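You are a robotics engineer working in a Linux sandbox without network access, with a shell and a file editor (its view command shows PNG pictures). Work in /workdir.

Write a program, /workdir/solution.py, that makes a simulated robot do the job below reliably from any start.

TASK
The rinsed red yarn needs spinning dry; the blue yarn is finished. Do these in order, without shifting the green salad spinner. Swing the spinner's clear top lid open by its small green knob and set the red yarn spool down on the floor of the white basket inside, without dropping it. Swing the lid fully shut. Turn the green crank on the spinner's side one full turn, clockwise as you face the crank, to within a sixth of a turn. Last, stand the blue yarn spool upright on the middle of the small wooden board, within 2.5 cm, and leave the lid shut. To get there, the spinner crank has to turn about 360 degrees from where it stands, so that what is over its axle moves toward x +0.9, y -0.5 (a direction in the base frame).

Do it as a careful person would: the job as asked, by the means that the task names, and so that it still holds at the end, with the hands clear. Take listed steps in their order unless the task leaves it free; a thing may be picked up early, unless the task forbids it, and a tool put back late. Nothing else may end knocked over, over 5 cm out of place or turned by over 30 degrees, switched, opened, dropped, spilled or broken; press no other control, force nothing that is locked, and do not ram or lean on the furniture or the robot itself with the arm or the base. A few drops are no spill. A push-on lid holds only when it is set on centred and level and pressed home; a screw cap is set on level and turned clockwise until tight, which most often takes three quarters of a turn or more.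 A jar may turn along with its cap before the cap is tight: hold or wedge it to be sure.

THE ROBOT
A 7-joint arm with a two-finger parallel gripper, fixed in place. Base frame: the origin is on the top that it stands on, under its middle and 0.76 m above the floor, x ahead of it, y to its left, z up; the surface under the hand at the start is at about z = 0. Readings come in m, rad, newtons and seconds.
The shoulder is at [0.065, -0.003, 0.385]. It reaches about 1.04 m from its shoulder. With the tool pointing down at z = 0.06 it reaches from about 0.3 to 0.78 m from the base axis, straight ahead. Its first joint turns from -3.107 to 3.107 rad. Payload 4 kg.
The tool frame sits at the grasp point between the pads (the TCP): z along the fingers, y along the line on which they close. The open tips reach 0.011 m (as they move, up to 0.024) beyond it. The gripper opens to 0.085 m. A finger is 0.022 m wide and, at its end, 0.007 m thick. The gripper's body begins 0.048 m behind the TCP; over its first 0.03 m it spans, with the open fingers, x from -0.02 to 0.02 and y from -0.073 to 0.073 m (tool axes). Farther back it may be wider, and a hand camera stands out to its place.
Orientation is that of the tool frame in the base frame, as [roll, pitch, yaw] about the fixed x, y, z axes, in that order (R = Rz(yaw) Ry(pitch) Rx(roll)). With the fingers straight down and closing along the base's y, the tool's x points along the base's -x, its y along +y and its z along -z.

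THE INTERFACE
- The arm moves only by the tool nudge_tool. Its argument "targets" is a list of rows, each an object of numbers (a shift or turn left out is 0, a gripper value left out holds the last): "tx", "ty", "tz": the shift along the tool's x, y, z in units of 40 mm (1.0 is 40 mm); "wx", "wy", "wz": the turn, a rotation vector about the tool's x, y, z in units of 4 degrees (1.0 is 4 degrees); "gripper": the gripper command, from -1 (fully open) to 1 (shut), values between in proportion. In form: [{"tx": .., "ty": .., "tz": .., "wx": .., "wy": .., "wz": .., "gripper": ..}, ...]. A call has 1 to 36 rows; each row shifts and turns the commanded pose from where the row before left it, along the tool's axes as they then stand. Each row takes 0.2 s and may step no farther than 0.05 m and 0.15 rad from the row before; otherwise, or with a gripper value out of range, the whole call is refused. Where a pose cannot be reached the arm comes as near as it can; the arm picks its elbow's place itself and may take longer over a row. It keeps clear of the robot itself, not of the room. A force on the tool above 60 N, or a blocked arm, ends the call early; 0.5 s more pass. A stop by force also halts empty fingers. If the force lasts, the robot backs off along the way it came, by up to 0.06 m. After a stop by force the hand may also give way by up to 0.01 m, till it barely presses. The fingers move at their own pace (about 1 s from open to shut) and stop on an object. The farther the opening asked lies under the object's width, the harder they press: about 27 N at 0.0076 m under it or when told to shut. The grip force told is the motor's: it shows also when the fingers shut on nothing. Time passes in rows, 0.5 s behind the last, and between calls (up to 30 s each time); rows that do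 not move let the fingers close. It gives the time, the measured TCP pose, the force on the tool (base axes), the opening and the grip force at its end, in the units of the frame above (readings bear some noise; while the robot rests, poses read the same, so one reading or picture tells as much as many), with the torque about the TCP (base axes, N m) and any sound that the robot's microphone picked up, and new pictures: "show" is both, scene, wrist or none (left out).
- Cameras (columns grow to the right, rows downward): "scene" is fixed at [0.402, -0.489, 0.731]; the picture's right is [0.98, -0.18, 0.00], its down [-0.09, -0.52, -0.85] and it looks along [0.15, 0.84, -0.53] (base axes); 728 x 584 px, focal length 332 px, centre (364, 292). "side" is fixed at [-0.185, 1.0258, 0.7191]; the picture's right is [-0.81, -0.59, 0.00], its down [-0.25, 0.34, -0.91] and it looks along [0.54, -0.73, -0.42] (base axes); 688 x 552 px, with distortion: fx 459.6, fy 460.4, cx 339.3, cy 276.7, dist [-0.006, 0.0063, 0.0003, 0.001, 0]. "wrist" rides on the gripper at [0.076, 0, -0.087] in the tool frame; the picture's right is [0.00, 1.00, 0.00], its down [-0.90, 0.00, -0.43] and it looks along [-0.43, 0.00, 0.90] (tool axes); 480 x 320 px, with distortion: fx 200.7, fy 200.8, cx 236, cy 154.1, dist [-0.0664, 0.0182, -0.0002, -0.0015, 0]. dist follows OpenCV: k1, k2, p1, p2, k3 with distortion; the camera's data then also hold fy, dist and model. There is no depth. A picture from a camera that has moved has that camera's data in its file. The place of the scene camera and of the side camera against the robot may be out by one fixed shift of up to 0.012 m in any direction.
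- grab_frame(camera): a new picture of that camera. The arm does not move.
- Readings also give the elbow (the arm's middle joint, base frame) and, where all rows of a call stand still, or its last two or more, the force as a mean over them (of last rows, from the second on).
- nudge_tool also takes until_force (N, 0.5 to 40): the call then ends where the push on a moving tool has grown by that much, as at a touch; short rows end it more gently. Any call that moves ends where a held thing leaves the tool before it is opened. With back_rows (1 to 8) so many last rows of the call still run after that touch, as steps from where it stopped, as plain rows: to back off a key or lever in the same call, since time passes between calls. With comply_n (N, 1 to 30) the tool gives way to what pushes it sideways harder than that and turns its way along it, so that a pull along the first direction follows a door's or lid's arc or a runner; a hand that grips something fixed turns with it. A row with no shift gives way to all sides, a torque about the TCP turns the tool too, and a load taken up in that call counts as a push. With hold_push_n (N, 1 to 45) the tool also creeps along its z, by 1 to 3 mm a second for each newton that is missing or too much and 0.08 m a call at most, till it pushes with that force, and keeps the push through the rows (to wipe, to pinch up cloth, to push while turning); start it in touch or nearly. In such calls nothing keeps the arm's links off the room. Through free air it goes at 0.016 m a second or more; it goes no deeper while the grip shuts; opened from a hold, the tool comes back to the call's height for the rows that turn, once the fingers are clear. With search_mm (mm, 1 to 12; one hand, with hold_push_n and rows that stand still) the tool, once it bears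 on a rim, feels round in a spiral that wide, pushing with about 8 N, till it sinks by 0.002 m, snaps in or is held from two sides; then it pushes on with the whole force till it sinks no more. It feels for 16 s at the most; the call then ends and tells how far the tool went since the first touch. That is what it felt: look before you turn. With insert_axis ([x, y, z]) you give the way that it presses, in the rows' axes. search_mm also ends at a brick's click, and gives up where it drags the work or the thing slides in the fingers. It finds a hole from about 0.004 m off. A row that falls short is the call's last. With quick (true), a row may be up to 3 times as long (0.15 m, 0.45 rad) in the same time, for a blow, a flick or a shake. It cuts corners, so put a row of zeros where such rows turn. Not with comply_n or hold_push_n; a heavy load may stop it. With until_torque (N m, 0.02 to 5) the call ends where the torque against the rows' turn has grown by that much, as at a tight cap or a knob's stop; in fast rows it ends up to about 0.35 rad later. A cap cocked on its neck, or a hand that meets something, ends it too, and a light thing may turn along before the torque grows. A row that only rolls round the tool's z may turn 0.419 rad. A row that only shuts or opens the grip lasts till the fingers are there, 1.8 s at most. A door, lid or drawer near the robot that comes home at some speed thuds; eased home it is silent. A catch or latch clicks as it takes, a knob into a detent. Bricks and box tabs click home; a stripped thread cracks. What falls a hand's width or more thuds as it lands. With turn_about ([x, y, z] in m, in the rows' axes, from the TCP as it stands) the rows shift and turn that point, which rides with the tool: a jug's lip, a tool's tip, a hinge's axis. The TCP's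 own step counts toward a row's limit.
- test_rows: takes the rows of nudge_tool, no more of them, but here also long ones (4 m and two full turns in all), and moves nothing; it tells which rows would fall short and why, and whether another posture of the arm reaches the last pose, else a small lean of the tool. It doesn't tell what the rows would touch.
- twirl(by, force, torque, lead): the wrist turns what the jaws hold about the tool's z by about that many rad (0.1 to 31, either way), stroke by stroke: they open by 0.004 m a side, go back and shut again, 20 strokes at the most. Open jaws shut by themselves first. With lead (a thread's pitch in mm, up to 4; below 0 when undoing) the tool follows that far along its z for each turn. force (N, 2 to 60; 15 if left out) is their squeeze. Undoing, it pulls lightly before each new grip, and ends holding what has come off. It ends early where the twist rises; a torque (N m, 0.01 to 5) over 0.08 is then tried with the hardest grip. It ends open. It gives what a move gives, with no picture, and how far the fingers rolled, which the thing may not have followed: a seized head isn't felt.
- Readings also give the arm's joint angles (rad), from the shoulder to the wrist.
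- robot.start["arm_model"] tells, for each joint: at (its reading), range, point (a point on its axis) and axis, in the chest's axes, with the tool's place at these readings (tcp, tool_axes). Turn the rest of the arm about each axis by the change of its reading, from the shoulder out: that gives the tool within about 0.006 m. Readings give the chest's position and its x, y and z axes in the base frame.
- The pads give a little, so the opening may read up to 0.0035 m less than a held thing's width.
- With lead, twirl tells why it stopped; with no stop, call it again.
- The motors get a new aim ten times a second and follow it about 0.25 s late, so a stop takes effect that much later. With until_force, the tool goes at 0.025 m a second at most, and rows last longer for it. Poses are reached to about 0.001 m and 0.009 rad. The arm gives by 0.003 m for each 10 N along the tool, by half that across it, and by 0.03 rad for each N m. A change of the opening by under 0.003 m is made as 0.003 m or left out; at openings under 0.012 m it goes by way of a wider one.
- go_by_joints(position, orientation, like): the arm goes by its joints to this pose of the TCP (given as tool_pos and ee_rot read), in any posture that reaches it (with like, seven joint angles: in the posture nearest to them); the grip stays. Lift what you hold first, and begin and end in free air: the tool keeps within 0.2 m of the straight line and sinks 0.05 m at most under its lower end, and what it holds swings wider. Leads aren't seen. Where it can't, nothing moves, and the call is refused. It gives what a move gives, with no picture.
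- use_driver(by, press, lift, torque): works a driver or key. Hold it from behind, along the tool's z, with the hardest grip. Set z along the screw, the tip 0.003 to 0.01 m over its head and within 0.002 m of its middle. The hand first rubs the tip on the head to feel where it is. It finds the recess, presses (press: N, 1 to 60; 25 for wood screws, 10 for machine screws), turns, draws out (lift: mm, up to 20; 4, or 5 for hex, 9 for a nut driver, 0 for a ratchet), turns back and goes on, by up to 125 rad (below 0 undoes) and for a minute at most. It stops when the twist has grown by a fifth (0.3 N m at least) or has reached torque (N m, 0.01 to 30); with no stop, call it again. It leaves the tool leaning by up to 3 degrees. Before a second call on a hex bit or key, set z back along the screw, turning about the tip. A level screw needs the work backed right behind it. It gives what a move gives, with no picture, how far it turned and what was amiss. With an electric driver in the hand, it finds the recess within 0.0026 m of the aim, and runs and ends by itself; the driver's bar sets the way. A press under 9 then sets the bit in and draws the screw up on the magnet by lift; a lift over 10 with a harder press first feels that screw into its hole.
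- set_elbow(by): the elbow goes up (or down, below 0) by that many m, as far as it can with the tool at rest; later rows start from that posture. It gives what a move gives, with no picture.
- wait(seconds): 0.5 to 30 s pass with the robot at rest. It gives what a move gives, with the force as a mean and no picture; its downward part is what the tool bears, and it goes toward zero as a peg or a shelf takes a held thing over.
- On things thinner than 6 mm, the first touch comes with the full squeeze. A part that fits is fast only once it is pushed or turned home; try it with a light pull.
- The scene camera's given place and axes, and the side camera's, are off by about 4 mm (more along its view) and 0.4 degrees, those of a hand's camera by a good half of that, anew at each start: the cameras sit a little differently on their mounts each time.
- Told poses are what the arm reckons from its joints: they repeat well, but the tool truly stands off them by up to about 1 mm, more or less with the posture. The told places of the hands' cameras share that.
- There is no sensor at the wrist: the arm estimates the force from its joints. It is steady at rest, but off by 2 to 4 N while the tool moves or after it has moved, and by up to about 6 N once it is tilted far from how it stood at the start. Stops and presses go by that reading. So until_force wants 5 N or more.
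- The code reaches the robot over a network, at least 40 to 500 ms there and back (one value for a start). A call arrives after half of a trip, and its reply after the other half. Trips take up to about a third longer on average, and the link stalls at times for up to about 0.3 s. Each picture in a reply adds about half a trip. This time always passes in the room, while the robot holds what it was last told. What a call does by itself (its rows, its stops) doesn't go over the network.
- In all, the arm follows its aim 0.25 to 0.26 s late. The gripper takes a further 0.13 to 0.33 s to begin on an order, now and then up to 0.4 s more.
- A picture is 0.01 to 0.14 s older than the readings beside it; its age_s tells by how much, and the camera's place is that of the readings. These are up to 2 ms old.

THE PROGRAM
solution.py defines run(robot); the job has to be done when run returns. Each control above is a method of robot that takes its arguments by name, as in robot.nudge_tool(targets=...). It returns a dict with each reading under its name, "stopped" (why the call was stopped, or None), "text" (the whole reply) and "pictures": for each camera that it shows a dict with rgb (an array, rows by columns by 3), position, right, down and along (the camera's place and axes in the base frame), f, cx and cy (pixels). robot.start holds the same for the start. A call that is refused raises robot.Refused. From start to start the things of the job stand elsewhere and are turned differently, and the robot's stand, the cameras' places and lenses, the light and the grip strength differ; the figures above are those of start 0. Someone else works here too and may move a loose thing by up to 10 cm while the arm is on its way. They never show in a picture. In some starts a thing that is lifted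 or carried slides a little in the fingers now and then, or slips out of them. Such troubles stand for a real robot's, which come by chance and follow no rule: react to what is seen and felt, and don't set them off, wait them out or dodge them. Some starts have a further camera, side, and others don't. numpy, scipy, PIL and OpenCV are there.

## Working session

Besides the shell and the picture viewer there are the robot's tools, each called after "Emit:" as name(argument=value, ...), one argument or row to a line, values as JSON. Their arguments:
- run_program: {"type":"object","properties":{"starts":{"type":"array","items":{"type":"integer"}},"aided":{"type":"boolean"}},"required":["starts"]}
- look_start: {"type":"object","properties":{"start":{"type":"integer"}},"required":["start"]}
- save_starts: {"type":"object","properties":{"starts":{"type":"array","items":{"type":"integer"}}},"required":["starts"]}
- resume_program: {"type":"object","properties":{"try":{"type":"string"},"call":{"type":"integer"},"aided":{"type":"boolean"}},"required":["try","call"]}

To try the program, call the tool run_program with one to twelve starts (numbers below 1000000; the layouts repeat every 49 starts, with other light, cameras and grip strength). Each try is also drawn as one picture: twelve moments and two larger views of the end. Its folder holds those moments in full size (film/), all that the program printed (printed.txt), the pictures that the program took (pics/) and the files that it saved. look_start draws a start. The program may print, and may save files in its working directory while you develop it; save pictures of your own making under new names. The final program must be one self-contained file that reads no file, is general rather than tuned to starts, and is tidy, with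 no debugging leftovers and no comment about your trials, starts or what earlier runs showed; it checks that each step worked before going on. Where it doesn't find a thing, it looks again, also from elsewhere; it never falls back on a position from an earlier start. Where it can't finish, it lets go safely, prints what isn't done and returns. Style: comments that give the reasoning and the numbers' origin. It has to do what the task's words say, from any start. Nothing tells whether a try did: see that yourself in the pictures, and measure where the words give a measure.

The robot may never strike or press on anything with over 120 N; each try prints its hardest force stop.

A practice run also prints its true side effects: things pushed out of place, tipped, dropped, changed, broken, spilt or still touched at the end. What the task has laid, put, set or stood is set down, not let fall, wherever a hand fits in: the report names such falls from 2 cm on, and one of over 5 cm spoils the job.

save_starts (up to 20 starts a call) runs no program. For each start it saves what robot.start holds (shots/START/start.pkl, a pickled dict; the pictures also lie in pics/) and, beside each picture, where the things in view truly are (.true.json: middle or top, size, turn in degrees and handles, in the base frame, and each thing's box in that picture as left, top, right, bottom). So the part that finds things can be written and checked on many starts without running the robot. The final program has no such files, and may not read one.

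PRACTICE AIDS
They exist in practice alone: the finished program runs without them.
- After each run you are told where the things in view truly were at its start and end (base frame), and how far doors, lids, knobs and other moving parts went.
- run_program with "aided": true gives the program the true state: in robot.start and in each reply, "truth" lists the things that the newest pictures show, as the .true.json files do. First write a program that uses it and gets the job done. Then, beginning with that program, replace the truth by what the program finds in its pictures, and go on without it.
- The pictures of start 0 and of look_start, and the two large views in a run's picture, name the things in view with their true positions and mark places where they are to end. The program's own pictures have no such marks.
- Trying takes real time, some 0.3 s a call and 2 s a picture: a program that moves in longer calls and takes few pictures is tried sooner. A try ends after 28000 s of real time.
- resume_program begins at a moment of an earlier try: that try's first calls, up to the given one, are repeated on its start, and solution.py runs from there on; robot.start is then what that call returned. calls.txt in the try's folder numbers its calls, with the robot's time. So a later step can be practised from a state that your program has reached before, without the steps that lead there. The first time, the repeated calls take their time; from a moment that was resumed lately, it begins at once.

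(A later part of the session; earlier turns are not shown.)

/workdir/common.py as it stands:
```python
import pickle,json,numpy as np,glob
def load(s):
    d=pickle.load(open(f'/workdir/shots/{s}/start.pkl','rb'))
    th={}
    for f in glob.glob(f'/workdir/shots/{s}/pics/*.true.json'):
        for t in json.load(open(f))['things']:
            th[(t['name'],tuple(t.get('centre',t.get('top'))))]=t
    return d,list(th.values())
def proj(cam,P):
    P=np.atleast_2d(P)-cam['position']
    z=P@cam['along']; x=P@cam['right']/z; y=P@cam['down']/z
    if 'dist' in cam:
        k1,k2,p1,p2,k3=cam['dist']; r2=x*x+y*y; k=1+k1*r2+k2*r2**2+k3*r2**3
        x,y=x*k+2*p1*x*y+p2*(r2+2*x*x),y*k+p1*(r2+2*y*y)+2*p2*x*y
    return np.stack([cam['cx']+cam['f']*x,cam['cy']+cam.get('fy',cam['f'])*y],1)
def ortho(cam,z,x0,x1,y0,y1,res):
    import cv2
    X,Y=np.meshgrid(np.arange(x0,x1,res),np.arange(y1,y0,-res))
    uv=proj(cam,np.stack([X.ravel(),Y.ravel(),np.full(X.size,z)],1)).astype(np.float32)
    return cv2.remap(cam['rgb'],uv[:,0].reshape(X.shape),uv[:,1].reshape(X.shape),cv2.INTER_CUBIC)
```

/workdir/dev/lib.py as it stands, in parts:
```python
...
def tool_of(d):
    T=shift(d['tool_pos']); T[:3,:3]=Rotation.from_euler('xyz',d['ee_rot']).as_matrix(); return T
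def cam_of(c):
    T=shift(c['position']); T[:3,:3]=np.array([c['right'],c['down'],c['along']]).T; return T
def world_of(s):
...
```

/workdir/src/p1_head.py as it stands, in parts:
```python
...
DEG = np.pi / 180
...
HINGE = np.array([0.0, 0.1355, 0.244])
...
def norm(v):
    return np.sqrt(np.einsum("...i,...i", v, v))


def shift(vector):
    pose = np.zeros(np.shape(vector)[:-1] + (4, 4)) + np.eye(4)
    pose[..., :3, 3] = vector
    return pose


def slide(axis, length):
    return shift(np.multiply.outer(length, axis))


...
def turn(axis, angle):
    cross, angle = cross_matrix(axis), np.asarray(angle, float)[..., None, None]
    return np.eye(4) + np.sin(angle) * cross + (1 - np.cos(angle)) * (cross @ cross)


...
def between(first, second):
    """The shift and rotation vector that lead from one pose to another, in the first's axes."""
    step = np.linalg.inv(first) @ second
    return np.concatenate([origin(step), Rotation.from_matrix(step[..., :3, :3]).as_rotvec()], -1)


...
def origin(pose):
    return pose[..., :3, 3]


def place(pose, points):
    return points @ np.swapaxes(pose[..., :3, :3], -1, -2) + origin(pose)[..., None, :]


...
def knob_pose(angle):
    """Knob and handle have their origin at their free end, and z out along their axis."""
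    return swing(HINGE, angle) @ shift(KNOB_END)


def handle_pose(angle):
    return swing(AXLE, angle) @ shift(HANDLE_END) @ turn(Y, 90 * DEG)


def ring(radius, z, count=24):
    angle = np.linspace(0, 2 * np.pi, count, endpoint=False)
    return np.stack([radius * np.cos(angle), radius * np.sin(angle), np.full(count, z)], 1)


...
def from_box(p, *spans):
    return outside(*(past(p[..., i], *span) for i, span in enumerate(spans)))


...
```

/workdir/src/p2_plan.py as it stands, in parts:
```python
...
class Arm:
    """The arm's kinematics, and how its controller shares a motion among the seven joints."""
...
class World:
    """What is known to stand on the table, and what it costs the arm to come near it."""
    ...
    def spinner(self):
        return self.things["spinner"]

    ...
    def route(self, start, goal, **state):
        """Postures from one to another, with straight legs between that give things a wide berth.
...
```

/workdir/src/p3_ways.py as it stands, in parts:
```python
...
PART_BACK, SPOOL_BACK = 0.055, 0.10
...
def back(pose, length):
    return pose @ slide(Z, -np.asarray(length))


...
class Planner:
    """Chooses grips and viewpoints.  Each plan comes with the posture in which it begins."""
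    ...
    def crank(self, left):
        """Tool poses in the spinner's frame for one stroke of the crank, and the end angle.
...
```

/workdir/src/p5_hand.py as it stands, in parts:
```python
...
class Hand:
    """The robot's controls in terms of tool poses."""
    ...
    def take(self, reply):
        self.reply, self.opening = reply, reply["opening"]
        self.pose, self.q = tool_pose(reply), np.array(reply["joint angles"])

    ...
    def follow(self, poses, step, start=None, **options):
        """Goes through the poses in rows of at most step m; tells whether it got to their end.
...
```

View /workdir/runs/009_start23/film.png

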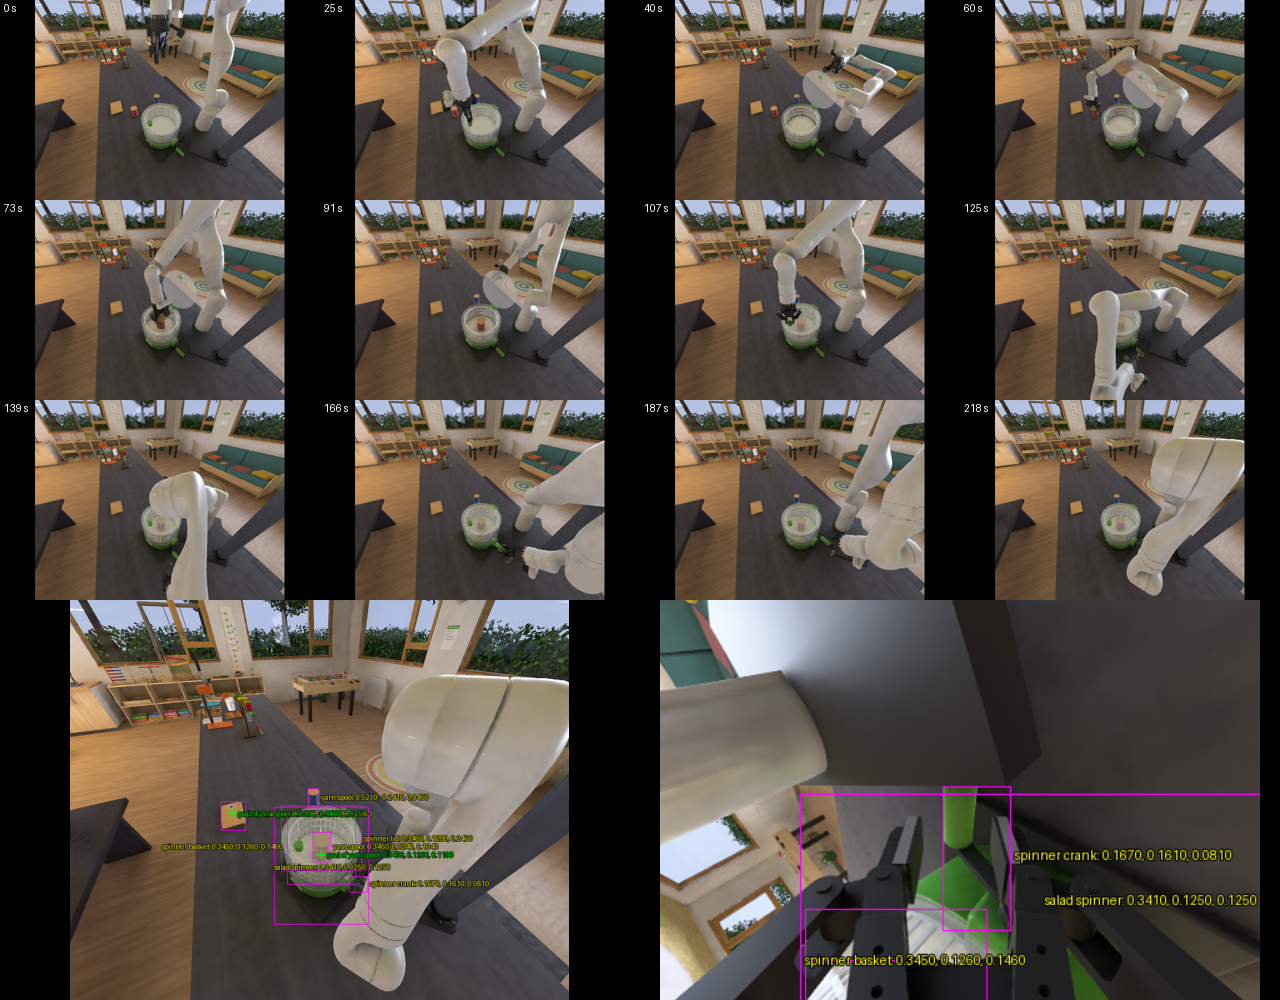

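```bash
cd /workdir && cat > dev/probe1.py <<'EOF'

import pickle
np.set_printoptions(precision=3,suppress=True,linewidth=200)
def run(robot):
    print(list(robot.start))
    S=int(open('/workdir/dev/probe_start').read())
    d=pickle.load(open(f'/workdir/shots/{S}/start.pkl','rb'))
    hand=Hand(robot); w=World(Arm(d))
    L=pickle.load(open(f'/workdir/runs/009_start{S}/shots.pkl','rb'))
    th=[t for n,tag,r in L if any(t['name']=='spinner lid' for t in r['truth']) and any(t['name']=='spinner crank' for t in r['truth']) for t in [r['truth']]][-1]
    lid=[t for t in th if t['name']=='spinner lid'][0]; cr=[t for t in th if t['name']=='spinner crank'][0]
    la,ca=lid['now']*DEG,cr['now']*DEG
    A=np.array([HINGE,origin(knob_pose(la)@slide(Z,-.012)),[.142,0,0],origin(handle_pose(ca)@slide(Z,-.0295))])[:,:2]@[1,1j]
    B=np.array([lid['pivot'],lid['handles'][0],cr['pivot'],cr['handles'][0]])[:,:2]@[1,1j]
    yaw=np.angle(((B-B.mean())*(A-A.mean()).conj()).sum()); o=B.mean()-np.exp(1j*yaw)*A.mean()
    w.things['spinner']=shift([o.real,o.imag,lid['pivot'][2]-.244])@turn(Z,yaw); w.crank={23:286,10:95}[S]*DEG
    print('tip',origin(w.spinner@handle_pose(w.crank))-w.arm.shoulder)
    st,q,end=Planner(w,hand.q).crank(2*np.pi-w.crank); goal=back(w.spinner@st[0],PART_BACK)
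    r=w.route(hand.q,q,opening=hand.opening); print(r)
    way = np.vstack([np.linspace(a, b, 2 + int(abs(b - a)[:6].max() / 0.6))[1:] for a, b in zip(r, r[1:])])
    for q in way:
        pose=w.arm.pose(q); angles = Rotation.from_matrix(pose[:3, :3]).as_euler("xyz")
        try:
            hand.take(robot.go_by_joints(position=origin(pose).tolist(),orientation=angles.tolist(), like=q.tolist())); print('ok',q,hand.q)
        except robot.Refused as e:
            print('refused',q,origin(pose),e)
            P=np.array([hand.pose,*w.arm.pose(np.linspace(hand.q,q,12)[1:])])
            rows=between(P[:-1],P[1:])/Hand.ROW_UNITS; rows=[dict(zip(Hand.ROW_KEYS,r)) for r in rows.tolist()]
            print(robot.test_rows(targets=rows)['text'][:700])
            print(hand.follow(P[1:],.02),hand.q,hand.reply['text'][-300:])
    if S==23:
        print(hand.follow([back(hand.pose,.05)],.02))
EOF
cat src/p1_head.py src/p2_plan.py src/p3_ways.py src/p5_hand.py dev/probe1.py > solution.py; echo 23 > dev/probe_start
```

```text
(no output)
```

Emit:
resume_program(
  try="009_start23",
  call=110,
  aided=true,
)

```text
start 23: the program ran to its end; ended at 225 s after 3 calls; force stops 0; side effects: salad spinner crank is still touched; picture: runs/010_start23/film.png
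truly, at the start (base frame, m): spinner lid middle [0.341, 0.129, 0.246], turned to -0.0 degrees (shut 0.0, open 95.0); yarn spool middle [0.654, 0.002, 0.045], turned -1.0 degrees; spinner crank middle [0.183, 0.202, 0.045], turned to -0.0 degrees (shut 0.0, open 360.0); yarn spool middle [0.521, -0.241, 0.045], turned -129.0 degrees; breakfast board middle [0.89, -0.008, 0.006], turned -136.0 degrees; spinner basket middle [0.34, 0.126, 0.146], turned to -0.0 degrees (shut 0.0, open 360.0)
truly, at the end (base frame, m): spinner lid middle [0.346, 0.129, 0.246], turned to -0.0 degrees (shut 0.0, open 95.0); yarn spool middle [0.345, 0.124, 0.164], turned -28.0 degrees; spinner basket top [0.345, 0.126, 0.119], turned 73.0 degrees; spinner crank middle [0.167, 0.161, 0.08], turned to 286.5 degrees (shut 0.0, open 360.0); yarn spool middle [0.521, -0.241, 0.045], turned -129.0 degrees; breakfast board middle [0.89, -0.008, 0.006], turned -136.0 degrees; salad spinner middle [0.341, 0.125, 0.125], turned 154.0 degrees; spinner basket middle [0.345, 0.126, 0.146], turned to 1719.0 degrees (shut 0.0, open 360.0)
truly, parts that move: spinner lid turns from 0 (shut) to 95 (open) degrees: -0 at the start, -0 to 92.2 on the way, -0 at the end; spinner crank turns from 0 (shut) to 360 (open) degrees: -0 at the start, -0 to 286.5 on the way, 286.5 at the end; spinner basket turns from 0 (shut) to 360 (open) degrees: -0 at the start, -0 to 581.5 on the way, 581.5 at the end; spinner basket turns from 0 (shut) to 360 (open) degrees: -0 at the start, -0 to 585.1 on the way, 585.1 at the end; spinner basket turns from 0 (shut) to 360 (open) degrees: 922.4 at the start, 922.4 to 1503.2 on the way, 1503.2 at the end; spinner basket turns from 0 (shut) to 360 (open) degrees: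 1717 at the start, 1717 to 1719 on the way, 1719 at the end
['stopped', 'text', 't', 'tool_pos', 'ee_rot', 'ft_force', 'wrist_torque', 'opening', 'finger_force', 'joint angles', 'elbow', "joints allow a turn about the tool's z of", 'chest position', 'chest axes', 'truth', 'pictures', 'arm_model']
tip [ 0.058  0.164 -0.309]
[[ 1.258  0.871 -0.058  1.969  0.161  1.028  1.333]
 [ 1.187  1.066 -0.269  1.473 -0.182  1.623  1.92 ]
 [ 1.34   1.513  0.137  1.236  0.016  1.844  1.686]]
ok [ 1.187  1.066 -0.269  1.473 -0.182  1.623  1.92 ] [ 1.161  1.075 -0.318  1.468 -0.154  1.621  1.887]
ok [1.34  1.513 0.137 1.236 0.016 1.844 1.686] [1.304 1.515 0.079 1.229 0.052 1.852 1.641]
True
```

```bash
cd /workdir && ls src dev runs && echo 10 > dev/probe_start && cat > /tmp/t.py <<'EOF'
import sys; sys.path.insert(0,'/workdir/dev')
from lib import *
for s in range(36):
    d,w=world_of(s); a=np.arange(0,360,2)*DEG
    P=place(w.spinner@handle_pose(a),np.vstack([ring(.011,0),ring(.011,-.03)]))-w.arm.shoulder
    g=from_box(P,(-0.15, 0.06), (-0.135, 0.215), (-0.307, -0.285)).min(1)
    if g.min()<.05: print(s,g.min(),a[g<0.001]/DEG, P[g.argmin()].min(0),P[g.argmin()].max(0), origin(w.spinner), np.degrees(np.arctan2(w.spinner[1,0],w.spinner[0,0])), d['chest axes'][0], w.arm.shoulder)
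EOF
python /tmp/t.py
```

```text
dev:
aided1.py
base0.py
dims.npy
e1.py
e2.py
e3.py
e4.py
fit0.py
fit1.py
lib.py
probe1.py
probe_start
t_diag.py
t_link.py
t_null.py
t_plan0.py
t_plan1.py
t_plate.py

runs:
003_start7
004_start2
005_start2
006_start2
007_start1
007_start2
008_start1
008_start2
009_start1
009_start10
009_start23
009_start31
010_start23

src:
p1_head.py
p2_plan.py
p3_ways.py
p5_hand.py
23 -0.008221880155057135 [256. 258. 260. 262. 264. 266. 268. 270. 272. 274. 276. 278. 280. 282. 284. 286. 288. 290. 292. 294.] [ 0.052  0.139 -0.304] [ 0.088  0.172 -0.282] [0.34  0.127 0.   ] 154.3467432975096 [1.0, -0.0002, 0.0] [0.06  0.    0.385]
32 -0.010091023642299302 [256. 258. 260. 262. 264. 266. 268. 270. 272. 274. 276. 278. 280. 282. 284. 286. 288. 290. 292. 294.] [ 0.026  0.196 -0.306] [ 0.061  0.226 -0.284] [0.316 0.214 0.   ] 162.92533885014905 [1.0, 0.0004, 0.0] [ 0.06  -0.     0.385]
```

Emit:
resume_program(
  try="009_start10",
  call=75,
  aided=true,
)

```text
start 10: the program ran to its end; ended at 168 s after 4 calls; force stops 0; side effects: none; picture: runs/011_start10/film.png
truly, at the start (base frame, m): spinner lid middle [0.61, -0.051, 0.246], turned to -0.0 degrees (shut 0.0, open 95.0); yarn spool middle [0.697, -0.315, 0.045], turned -85.0 degrees; spinner basket top [0.611, -0.048, 0.119], turned -24.0 degrees; spinner crank middle [0.771, -0.118, 0.045], turned to -0.0 degrees (shut 0.0, open 360.0); yarn spool middle [0.371, -0.372, 0.045], turned -53.0 degrees; breakfast board middle [0.591, -0.518, 0.006], turned -94.0 degrees
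truly, at the end (base frame, m): spinner lid middle [0.608, -0.05, 0.246], turned to -0.0 degrees (shut 0.0, open 95.0); yarn spool middle [0.608, -0.048, 0.164], turned -148.0 degrees; spinner basket top [0.609, -0.047, 0.119], turned -177.0 degrees; spinner crank middle [0.748, -0.164, 0.098], turned to 94.5 degrees (shut 0.0, open 360.0); yarn spool middle [0.371, -0.372, 0.045], turned -53.0 degrees; breakfast board middle [0.591, -0.518, 0.006], turned -94.0 degrees; salad spinner middle [0.612, -0.046, 0.125], turned -24.0 degrees; spinner basket middle [0.609, -0.047, 0.146], turned to 567.1 degrees (shut 0.0, open 360.0)
truly, parts that move: spinner lid turns from 0 (shut) to 95 (open) degrees: -0 at the start, -0 to 92.8 on the way, -0 at the end; spinner crank turns from 0 (shut) to 360 (open) degrees: -0 at the start, -0.1 to 94.5 on the way, 94.5 at the end; spinner basket turns from 0 (shut) to 360 (open) degrees: -0 at the start, -0.5 to -0 on the way, -0.5 at the end; spinner basket turns from 0 (shut) to 360 (open) degrees: -0.4 at the start, -0.8 to 567.1 on the way, 567.1 at the end
['stopped', 'text', 't', 'tool_pos', 'ee_rot', 'ft_force', 'wrist_torque', 'opening', 'finger_force', 'joint angles', 'elbow', 'chest position', 'chest axes', 'truth', 'pictures', 'arm_model']
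tip [ 0.72  -0.195 -0.285]
[[-0.632  1.365  0.065  0.597 -1.058  1.161  0.45 ]
 [-0.859  1.598 -0.144  0.512 -1.609  1.441  0.65 ]
 [-0.786  1.704  0.048  0.507 -1.466  1.609  0.679]]
refused [-0.859  1.598 -0.144  0.512 -1.609  1.441  0.65 ] [ 0.787 -0.341  0.249] it found no way there; nothing moved
every row is in reach
True [-0.895  1.621 -0.332  0.48  -1.414  1.395  0.621] 0.37]
opening: 0.0363
finger_force: 0.0
joint angles: [-0.895, 1.621, -0.332, 0.48, -1.414, 1.395, 0.621]
elbow: [0.3181, -0.332, 0.3658]
joints allow a turn about the tool's z of: [3.665, -2.443]
chest position: [-0.0, -0.0002, 0.3848]
chest axes: [[1.0, 0.0, 0.0], [0.0, 1.0, 0.0], [0.0, 0.0, 1.0]]
ok [-0.786  1.704  0.048  0.507 -1.466  1.609  0.679] [-0.796  1.71   0.003  0.496 -1.421  1.597  0.672]
```

```bash
cd /workdir && cat > dev/t_col.py <<'EOF'
from lib import *
import collections, json
S=collections.defaultdict(list); crops=[]
for s in range(36):
    d,w=world_of(s)
    for k,c in d['pictures'].items():
        def px(P):
            if (np.atleast_2d(P)-c['position'])[0]@c['along']<.05: return None
            u=np.round(proj(c,P)[0]).astype(int)
            if 2<=u[0]<c['rgb'].shape[1]-2 and 2<=u[1]<c['rgb'].shape[0]-2: return np.median(c['rgb'][u[1]-1:u[1]+2,u[0]-1:u[0]+2].reshape(-1,3),0)
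        def toward(p): v=c['position']-p; v[2]=0; return v/norm(v)
        o=origin(w.spinner); r=origin(w.things['red spool']); b=origin(w.things['blue spool']); B=origin(w.things['board'])
        items={'bowl':o+.06*Z+.12*toward(o),'red':r+.027*toward(r),'blue':b+.027*toward(b),'flange':r+.045*Z,'flange2':b+.045*Z,'board':B+.012*Z,'table':B+.12*toward(B),'basket':o+.17*Z+.11*toward(o)}
        for n,p in items.items():
            v=px(p)
            if v is not None: S[n].append(v)
for n,v in S.items():
    v=np.array(v,np.float32); h=cv2.cvtColor(v[None]/255,cv2.COLOR_RGB2HSV)[0]
    if n=='red': h[:,0]=(h[:,0]+180)%360-180
    print(n,len(v)); 
    for i,nm in enumerate('HSV'): print('   ',nm,np.percentile(h[:,i],[2,10,20,35,50,65,80,90,98]).round(2))
    print('    C',np.percentile(v.max(1)-v.min(1),[2,10,20,35,50,65,80,90,98]).round(0))
EOF
python dev/t_col.py; cat > /tmp/t.py <<'EOF'
import sys; sys.path.insert(0,'/workdir/dev')
from lib import *
from PIL import Image
rows=[]
for s in range(36):
    d,w=world_of(s); row=[]
    for k in ('scene','side','wrist'):
        for n in ('red spool','blue spool','board'):
            c=d['pictures'].get(k); im=np.zeros((100,100,3),np.uint8)
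            if c is not None:
                p=origin(w.things[n]); z=(p-c['position'])@c['along']
                if z>.05:
                    u=proj(c,p)[0]; kk=50/(c['f']*(.14 if n=='board' else .075)/z)
                    im=cv2.warpAffine(c['rgb'],np.array([[kk,0,50-kk*u[0]],[0,kk,50-kk*u[1]]]),(100,100))
            row.append(im)
    rows.append(np.hstack(row))
Image.fromarray(np.hstack([np.vstack(rows[:18]),np.zeros((1800,30,3),np.uint8),np.vstack(rows[18:])])).save('/workdir/pics/a.png')
EOF
python /tmp/t.py
```

```text
bowl 108
    H [ 65.54  90.73  93.33  97.72 101.79 103.81 107.57 109.22 115.08]
    S [0.14 0.34 0.55 0.61 0.64 0.66 0.69 0.73 0.8 ]
    V [0.19 0.25 0.31 0.41 0.5  0.58 0.69 0.83 0.94]
    C [ 18.  34.  47.  60.  76.  91. 103. 118. 139.]
red 107
    H [-7.21 -5.55 -4.67 -3.28 -1.54  0.44  3.99  8.52 60.86]
    S [0.07 0.43 0.52 0.58 0.66 0.7  0.72 0.74 0.77]
    V [0.34 0.4  0.49 0.58 0.67 0.73 0.8  0.86 0.99]
    C [ 11.  59.  73.  89. 100. 114. 129. 137. 161.]
blue 108
    H [ 38.55 209.84 214.57 216.54 217.95 218.66 219.63 221.25 224.47]
    S [0.05 0.31 0.39 0.47 0.56 0.61 0.64 0.67 0.71]
    V [0.25 0.3  0.36 0.46 0.58 0.66 0.77 0.88 1.  ]
    C [  8.  32.  41.  51.  74.  93. 109. 127. 149.]
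flange 107
    H [ 28.18  30.84  32.51  33.51  34.67  35.33  36.6   38.01 221.26]
    S [0.11 0.37 0.43 0.48 0.5  0.51 0.54 0.56 0.62]
    V [0.5  0.63 0.68 0.72 0.78 0.84 0.92 0.95 1.  ]
    C [ 14.  69.  83.  95. 101. 106. 114. 121. 133.]
flange2 108
    H [ 24.87  30.97  32.57  33.77  34.55  35.43  36.49  38.19 190.21]
    S [0.12 0.29 0.39 0.45 0.48 0.51 0.53 0.54 0.58]
    V [0.52 0.61 0.68 0.75 0.79 0.87 0.92 0.98 1.  ]
    C [ 15.  60.  73.  88.  96. 104. 107. 116. 129.]
board 108
    H [ 28.86  30.68  32.06  33.01  34.    34.77  35.76  36.83 201.48]
    S [0.08 0.44 0.48 0.51 0.52 0.54 0.55 0.57 0.62]
    V [0.33 0.6  0.66 0.71 0.77 0.82 0.88 0.92 1.  ]
    C [  9.  74.  86.  94. 102. 109. 117. 124. 134.]
table 104
    H [  0.24  12.    20.    65.83 246.75 269.79 324.69 340.   353.28]
    S [0.03 0.05 0.06 0.08 0.09 0.1  0.13 0.17 0.59]
    V [0.22 0.25 0.26 0.28 0.3  0.32 0.36 0.41 0.84]
    C [ 2.  3.  4.  6.  7.  9. 11. 17. 54.]
basket 107
    H [  0.    33.9   39.25  48.    60.   101.86 180.   197.02 223.2 ]
    S [0.   0.02 0.03 0.05 0.07 0.11 0.16 0.2  0.52]
    V [0.49 0.6  0.66 0.74 0.8  0.83 0.92 0.99 1.  ]
    C [ 0.  4.  6. 10. 14. 21. 31. 36. 86.]
```

View /workdir/pics/a.png

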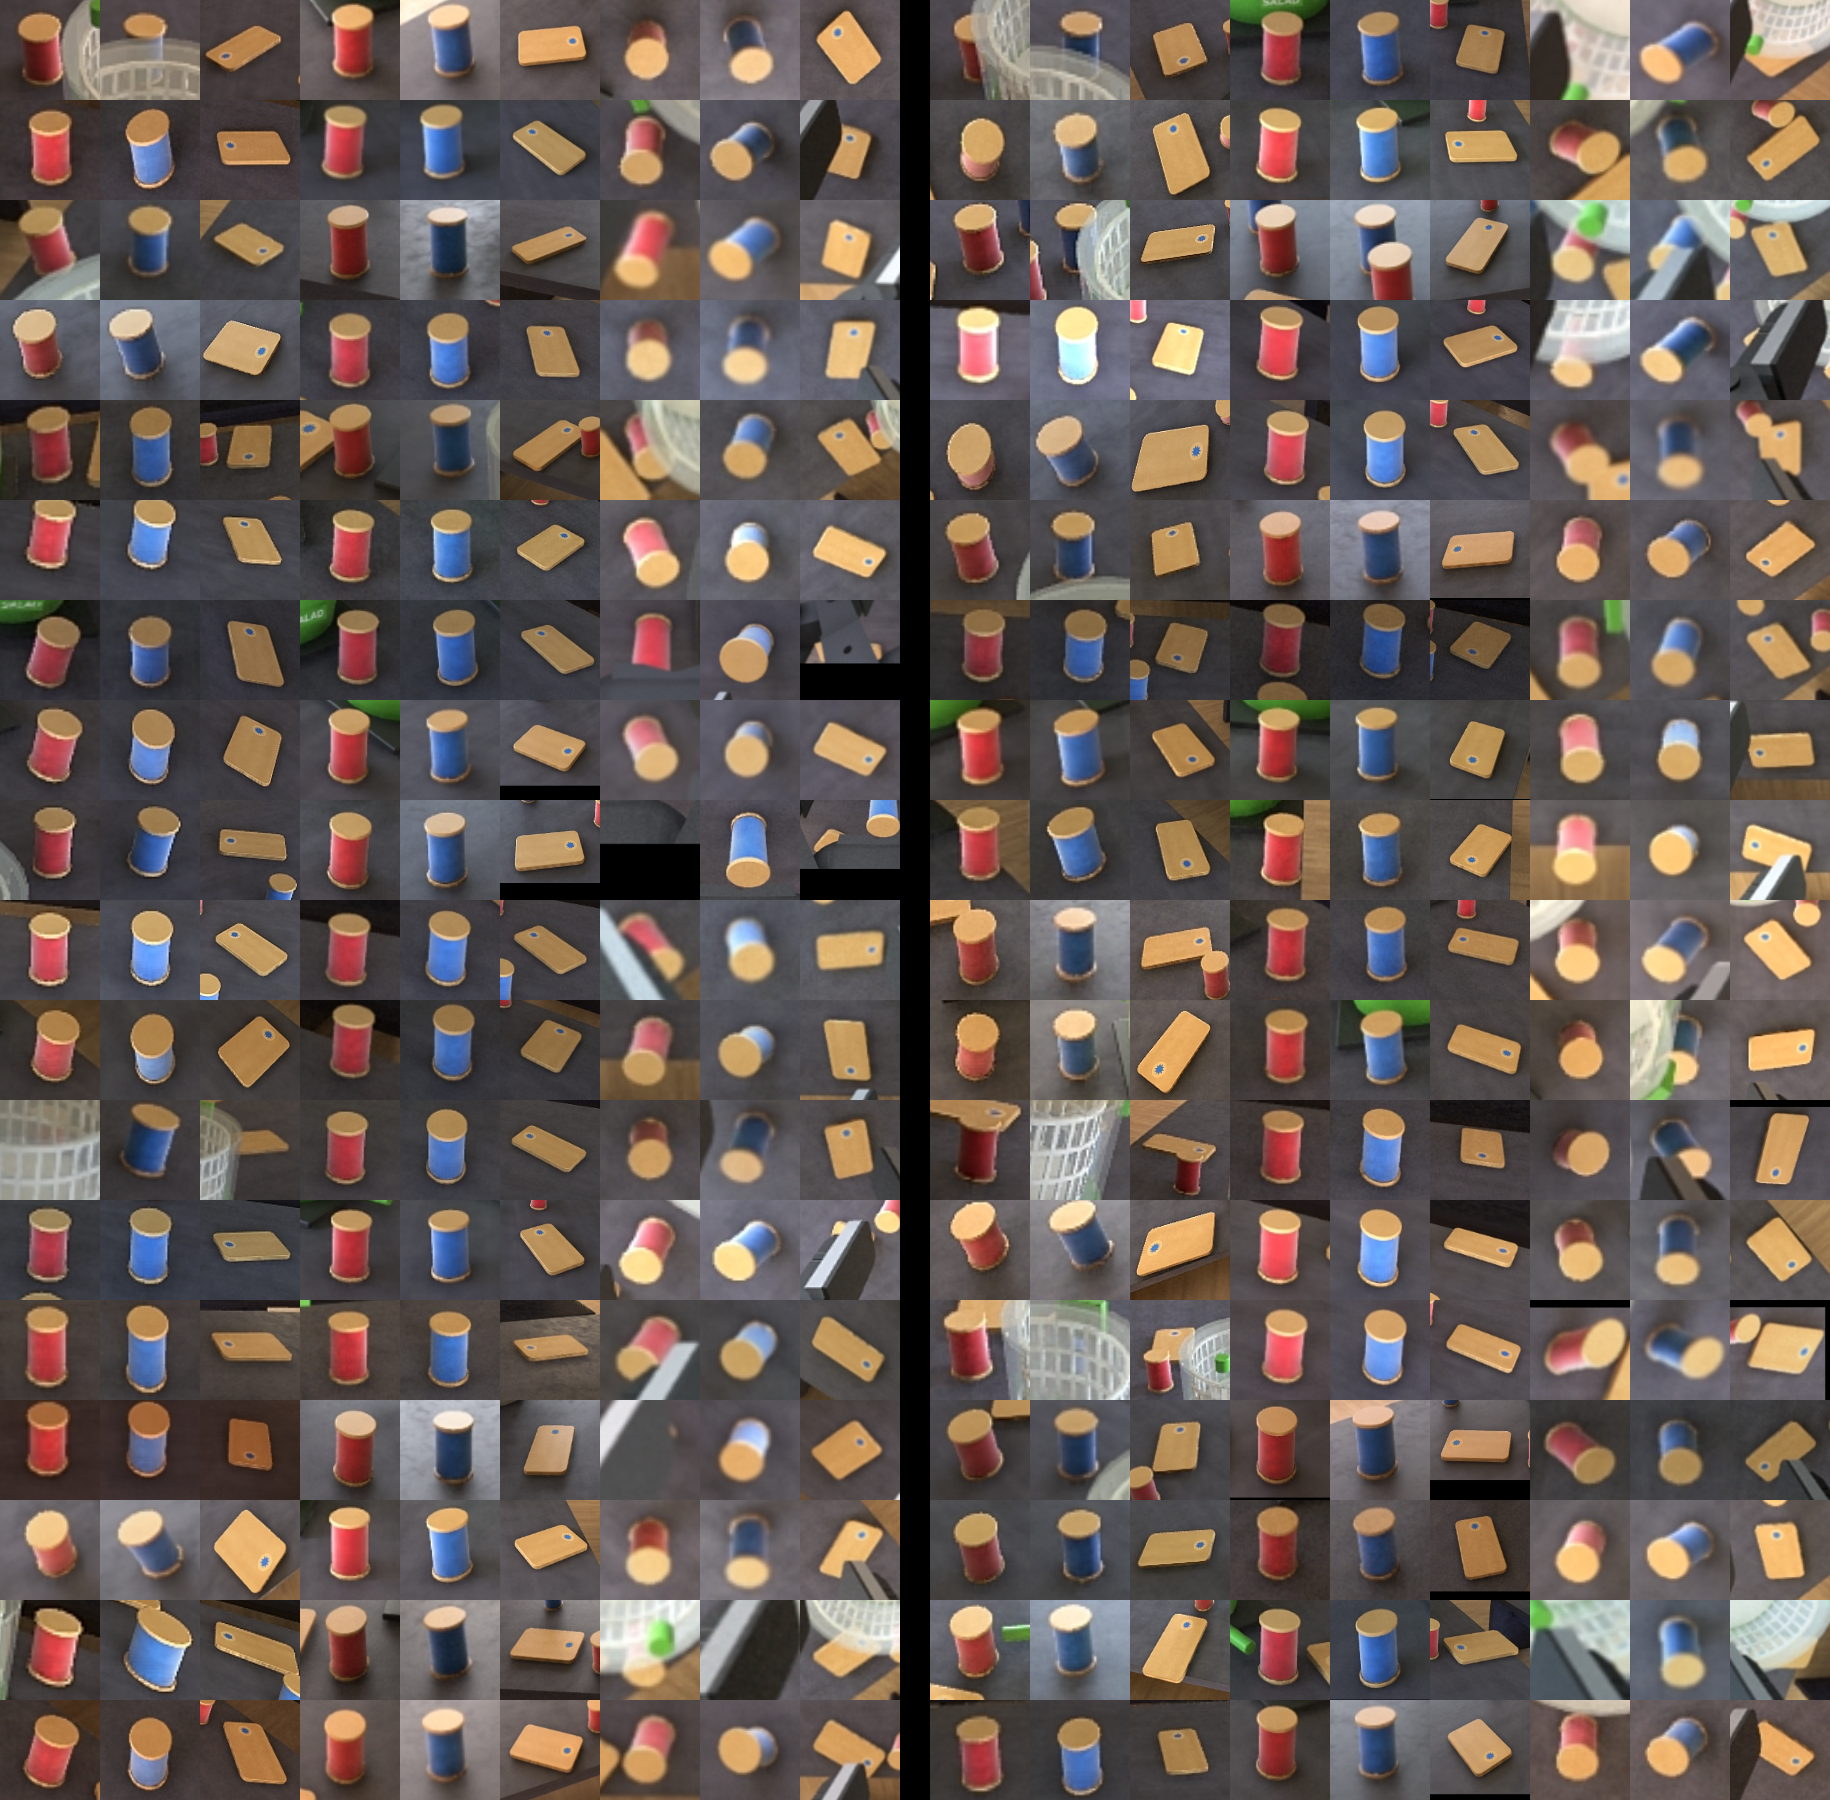

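```bash
cd /workdir && cat > /tmp/t.py <<'EOF'
import sys; sys.path.insert(0,'/workdir/dev')
from lib import *
for s in range(0,36,3):
    d,w=world_of(s)
    print(s,[(k,c['rgb'].shape[:2],round(c['f']),c.get('dist'),c.get('model')) for k,c in d['pictures'].items()])
for s in range(36):
    d,w=world_of(s); T=tool_of(d); m=np.linalg.inv(T)@cam_of(d['pictures']['wrist']); print(s,origin(m),m[:3,2],d['pictures']['wrist']['f'],end=' | ')
EOF
python /tmp/t.py; python - <<'EOF'
import pickle
L=pickle.load(open('/workdir/runs/009_start31/shots.pkl','rb'))
for n,t,r in L: print(n,t,list(r['pictures']),[x['name'] for x in r['truth']])
EOF
```

```text
0 [('scene', (584, 728), 332, None, None), ('wrist', (320, 480), 201, array([-0.066,  0.018, -0.   , -0.002,  0.   ]), 'radial'), ('side', (552, 688), 460, array([-0.006,  0.006,  0.   ,  0.001,  0.   ]), 'radial')]
3 [('scene', (584, 728), 275, None, None), ('wrist', (320, 480), 201, array([-0.066,  0.018, -0.   , -0.002,  0.   ]), 'radial'), ('side', (552, 688), 467, array([-0.006,  0.006,  0.   ,  0.001,  0.   ]), 'radial')]
6 [('scene', (584, 728), 293, None, None), ('wrist', (320, 480), 201, array([-0.066,  0.018, -0.   , -0.002,  0.   ]), 'radial'), ('side', (552, 688), 514, array([-0.006,  0.006,  0.   ,  0.001,  0.   ]), 'radial')]
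9 [('scene', (584, 728), 359, None, None), ('wrist', (320, 480), 201, array([-0.066,  0.018, -0.   , -0.002,  0.   ]), 'radial'), ('side', (552, 688), 535, array([-0.006,  0.006,  0.   ,  0.001,  0.   ]), 'radial')]
12 [('scene', (584, 728), 283, None, None), ('wrist', (320, 480), 201, array([-0.066,  0.018, -0.   , -0.002,  0.   ]), 'radial'), ('side', (552, 688), 441, array([-0.006,  0.006,  0.   ,  0.001,  0.   ]), 'radial')]
15 [('scene', (584, 728), 244, None, None), ('wrist', (320, 480), 201, array([-0.066,  0.018, -0.   , -0.002,  0.   ]), 'radial'), ('side', (552, 688), 437, array([-0.006,  0.006,  0.   ,  0.001,  0.   ]), 'radial')]
18 [('scene', (584, 728), 278, None, None), ('wrist', (320, 480), 201, array([-0.066,  0.018, -0.   , -0.002,  0.   ]), 'radial'), ('side', (552, 688), 607, array([-0.006,  0.006,  0.   ,  0.001,  0.   ]), 'radial')]
21 [('scene', (584, 728), 281, None, None), ('wrist', (320, 480), 201, array([-0.066,  0.018, -0.   , -0.002,  0.   ]), 'radial'), ('side', (552, 688), 451, array([-0.006,  0.006,  0.   ,  0.001,  0.   ]), 'radial')]
24 [('scene', (584, 728), 321, None, None), ('wrist', (320, 480), 201, array([-0.066,  0.018, -0.   , -0.002,  0.   ]), 'radial'), ('side', (552, 688), 553, array([-0.006,  0.006,  0.   ,  0.001,  0.   ]), 'radial')]
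27 [('scene', (584, 728), 244, None, None), ('wrist', (320, 480), 201, array([-0.066,  0.018, -0.   , -0.002,  0.   ]), 'radial'), ('side', (552, 688), 633, array([-0.006,  0.006,  0.   ,  0.001,  0.   ]), 'radial')]
30 [('scene', (584, 728), 244, None, None), ('wrist', (320, 480), 201, array([-0.066,  0.018, -0.   , -0.002,  0.   ]), 'radial'), ('side', (552, 688), 483, array([-0.006,  0.006,  0.   ,  0.001,  0.   ]), 'radial')]
33 [('scene', (584, 728), 302, None, None), ('wrist', (320, 480), 201, array([-0.066,  0.018, -0.   , -0.002,  0.   ]), 'radial'), ('side', (552, 688), 443, array([-0.006,  0.006,  0.   ,  0.001,  0.   ]), 'radial')]
0 [ 0.076  0.001 -0.086] [-0.431  0.001  0.902] 200.7 | 1 [ 0.077 -0.001 -0.086] [-0.43  -0.     0.903] 200.7 | 2 [ 0.077  0.    -0.086] [-0.431 -0.002  0.902] 200.7 | 3 [ 0.075 -0.001 -0.086] [-0.429  0.001  0.903] 200.7 | 4 [ 0.077  0.001 -0.086] [-0.43  -0.     0.903] 200.7 | 5 [ 0.074 -0.    -0.086] [-0.431 -0.002  0.902] 200.7 | 6 [ 0.076 -0.001 -0.086] [-0.429 -0.001  0.903] 200.7 | 7 [ 0.077  0.001 -0.086] [-0.432 -0.     0.902] 200.7 | 8 [ 0.076 -0.001 -0.086] [-0.43   0.     0.903] 200.7 | 9 [ 0.075  0.001 -0.086] [-0.43  -0.001  0.903] 200.7 | 10 [ 0.076 -0.001 -0.086] [-0.43   0.001  0.903] 200.7 | 11 [ 0.076  0.001 -0.087] [-0.43   0.     0.903] 200.7 | 12 [ 0.076 -0.    -0.087] [-0.43  -0.001  0.903] 200.7 | 13 [ 0.075  0.001 -0.087] [-0.432 -0.     0.902] 200.7 | 14 [ 0.075 -0.002 -0.086] [-0.431 -0.001  0.902] 200.7 | 15 [ 0.077 -0.    -0.086] [-0.43  -0.     0.903] 200.7 | 16 [ 0.076 -0.001 -0.086] [-0.429 -0.001  0.903] 200.7 | 17 [ 0.077 -0.    -0.086] [-0.43  -0.001  0.903] 200.7 | 18 [ 0.075  0.001 -0.086] [-0.431 -0.001  0.902] 200.7 | 19 [ 0.076 -0.    -0.086] [-0.429  0.001  0.903] 200.7 | 20 [ 0.077 -0.    -0.086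] [-0.429 -0.     0.903] 200.7 | 21 [ 0.076  0.001 -0.086] [-0.43   0.     0.903] 200.7 | 22 [ 0.075  0.001 -0.086] [-0.43  -0.002  0.903] 200.7 | 23 [ 0.074 -0.    -0.086] [-0.431  0.003  0.903] 200.7 | 24 [ 0.075 -0.001 -0.086] [-0.429 -0.002  0.903] 200.7 | 25 [ 0.076 -0.001 -0.086] [-0.43   0.001  0.903] 200.7 | 26 [ 0.075 -0.001 -0.086] [-0.431 -0.001  0.902] 200.7 | 27 [ 0.075 -0.    -0.087] [-0.429 -0.001  0.903] 200.7 | 28 [ 0.075  0.001 -0.086] [-0.431 -0.001  0.903] 200.7 | 29 [ 0.075 -0.001 -0.086] [-0.43  -0.001  0.903] 200.7 | 30 [ 0.076 -0.001 -0.086] [-0.429  0.001  0.903] 200.7 | 31 [ 0.075  0.001 -0.086] [-0.43   0.001  0.903] 200.7 | 32 [ 0.075 -0.001 -0.086] [-0.431  0.001  0.902] 200.7 | 33 [ 0.077  0.001 -0.086] [-0.432 -0.002  0.902] 200.7 | 34 [ 0.076 -0.001 -0.086] [-0.43   0.001  0.903] 200.7 | 35 [ 0.077 -0.001 -0.087] [-0.429 -0.001  0.903] 200.7 | 0 start ['scene', 'wrist', 'side'] ['spinner lid', 'yarn spool', 'spinner crank', 'yarn spool', 'breakfast board']
2 survey ['wrist'] ['spinner lid', 'yarn spool', 'spinner crank', 'yarn spool', 'breakfast board', 'spinner basket', 'salad spinner']
4 survey ['wrist'] ['spinner lid', 'yarn spool', 'spinner basket', 'spinner crank', 'yarn spool', 'breakfast board', 'spinner basket', 'salad spinner']
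7 survey ['wrist'] ['spinner lid', 'yarn spool', 'spinner basket', 'spinner crank', 'yarn spool', 'breakfast board', 'spinner basket', 'salad spinner']
12 lid hover ['wrist'] ['spinner lid', 'yarn spool', 'spinner crank', 'yarn spool', 'breakfast board', 'spinner basket', 'salad spinner']
18 lid after ['wrist'] ['spinner lid', 'yarn spool', 'spinner basket', 'spinner crank', 'yarn spool', 'breakfast board', 'spinner basket']
19 lid after ['scene'] ['spinner lid', 'yarn spool', 'spinner basket', 'spinner crank', 'yarn spool', 'breakfast board', 'spinner basket']
24 look red spool ['wrist'] ['spinner lid', 'yarn spool', 'spinner basket', 'spinner crank', 'yarn spool', 'breakfast board', 'spinner basket', 'salad spinner']
26 hover red spool ['wrist'] ['spinner lid', 'yarn spool', 'spinner crank', 'yarn spool', 'breakfast board', 'spinner basket', 'salad spinner']
32 over red spool ['wrist'] ['spinner lid', 'yarn spool', 'spinner basket', 'spinner crank', 'yarn spool', 'breakfast board', 'spinner basket', 'salad spinner']
37 put red spool ['wrist'] ['spinner lid', 'yarn spool', 'spinner crank', 'yarn spool', 'breakfast board', 'spinner basket', 'salad spinner']
45 lid hover ['wrist'] ['spinner lid', 'yarn spool', 'spinner crank', 'yarn spool', 'breakfast board', 'spinner basket', 'salad spinner']
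51 lid after ['wrist'] ['spinner lid', 'yarn spool', 'spinner crank', 'yarn spool', 'breakfast board', 'spinner basket', 'salad spinner']
52 lid after ['scene'] ['spinner lid', 'yarn spool', 'spinner crank', 'yarn spool', 'breakfast board', 'spinner basket', 'salad spinner']
61 crank hover ['wrist'] ['spinner lid', 'yarn spool', 'spinner crank', 'yarn spool', 'breakfast board', 'salad spinner', 'spinner basket']
72 crank hover ['wrist'] ['spinner lid', 'yarn spool', 'spinner crank', 'yarn spool', 'breakfast board', 'salad spinner', 'spinner basket']
80 crank hover ['wrist'] ['spinner lid', 'yarn spool', 'spinner crank', 'yarn spool', 'breakfast board', 'spinner basket', 'salad spinner']
89 crank hover ['wrist'] ['spinner lid', 'yarn spool', 'spinner crank', 'yarn spool', 'breakfast board', 'spinner basket', 'salad spinner']
97 crank hover ['wrist'] ['spinner lid', 'yarn spool', 'spinner basket', 'spinner crank', 'yarn spool', 'breakfast board', 'spinner basket', 'salad spinner']
106 crank hover ['wrist'] ['spinner lid', 'yarn spool', 'spinner crank', 'yarn spool', 'breakfast board', 'salad spinner', 'spinner basket']
112 crank after ['scene'] ['spinner lid', 'yarn spool', 'spinner crank', 'yarn spool', 'breakfast board', 'salad spinner', 'spinner basket']
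117 look blue spool ['wrist'] ['spinner lid', 'yarn spool', 'spinner crank', 'yarn spool', 'breakfast board', 'spinner basket', 'salad spinner']
119 hover blue spool ['wrist'] ['spinner lid', 'yarn spool', 'spinner crank', 'yarn spool', 'breakfast board', 'spinner basket', 'salad spinner']
124 over blue spool ['wrist'] ['spinner lid', 'yarn spool', 'spinner crank', 'yarn spool', 'breakfast board']
129 put blue spool ['wrist'] ['spinner lid', 'yarn spool', 'spinner crank', 'yarn spool', 'breakfast board']
```

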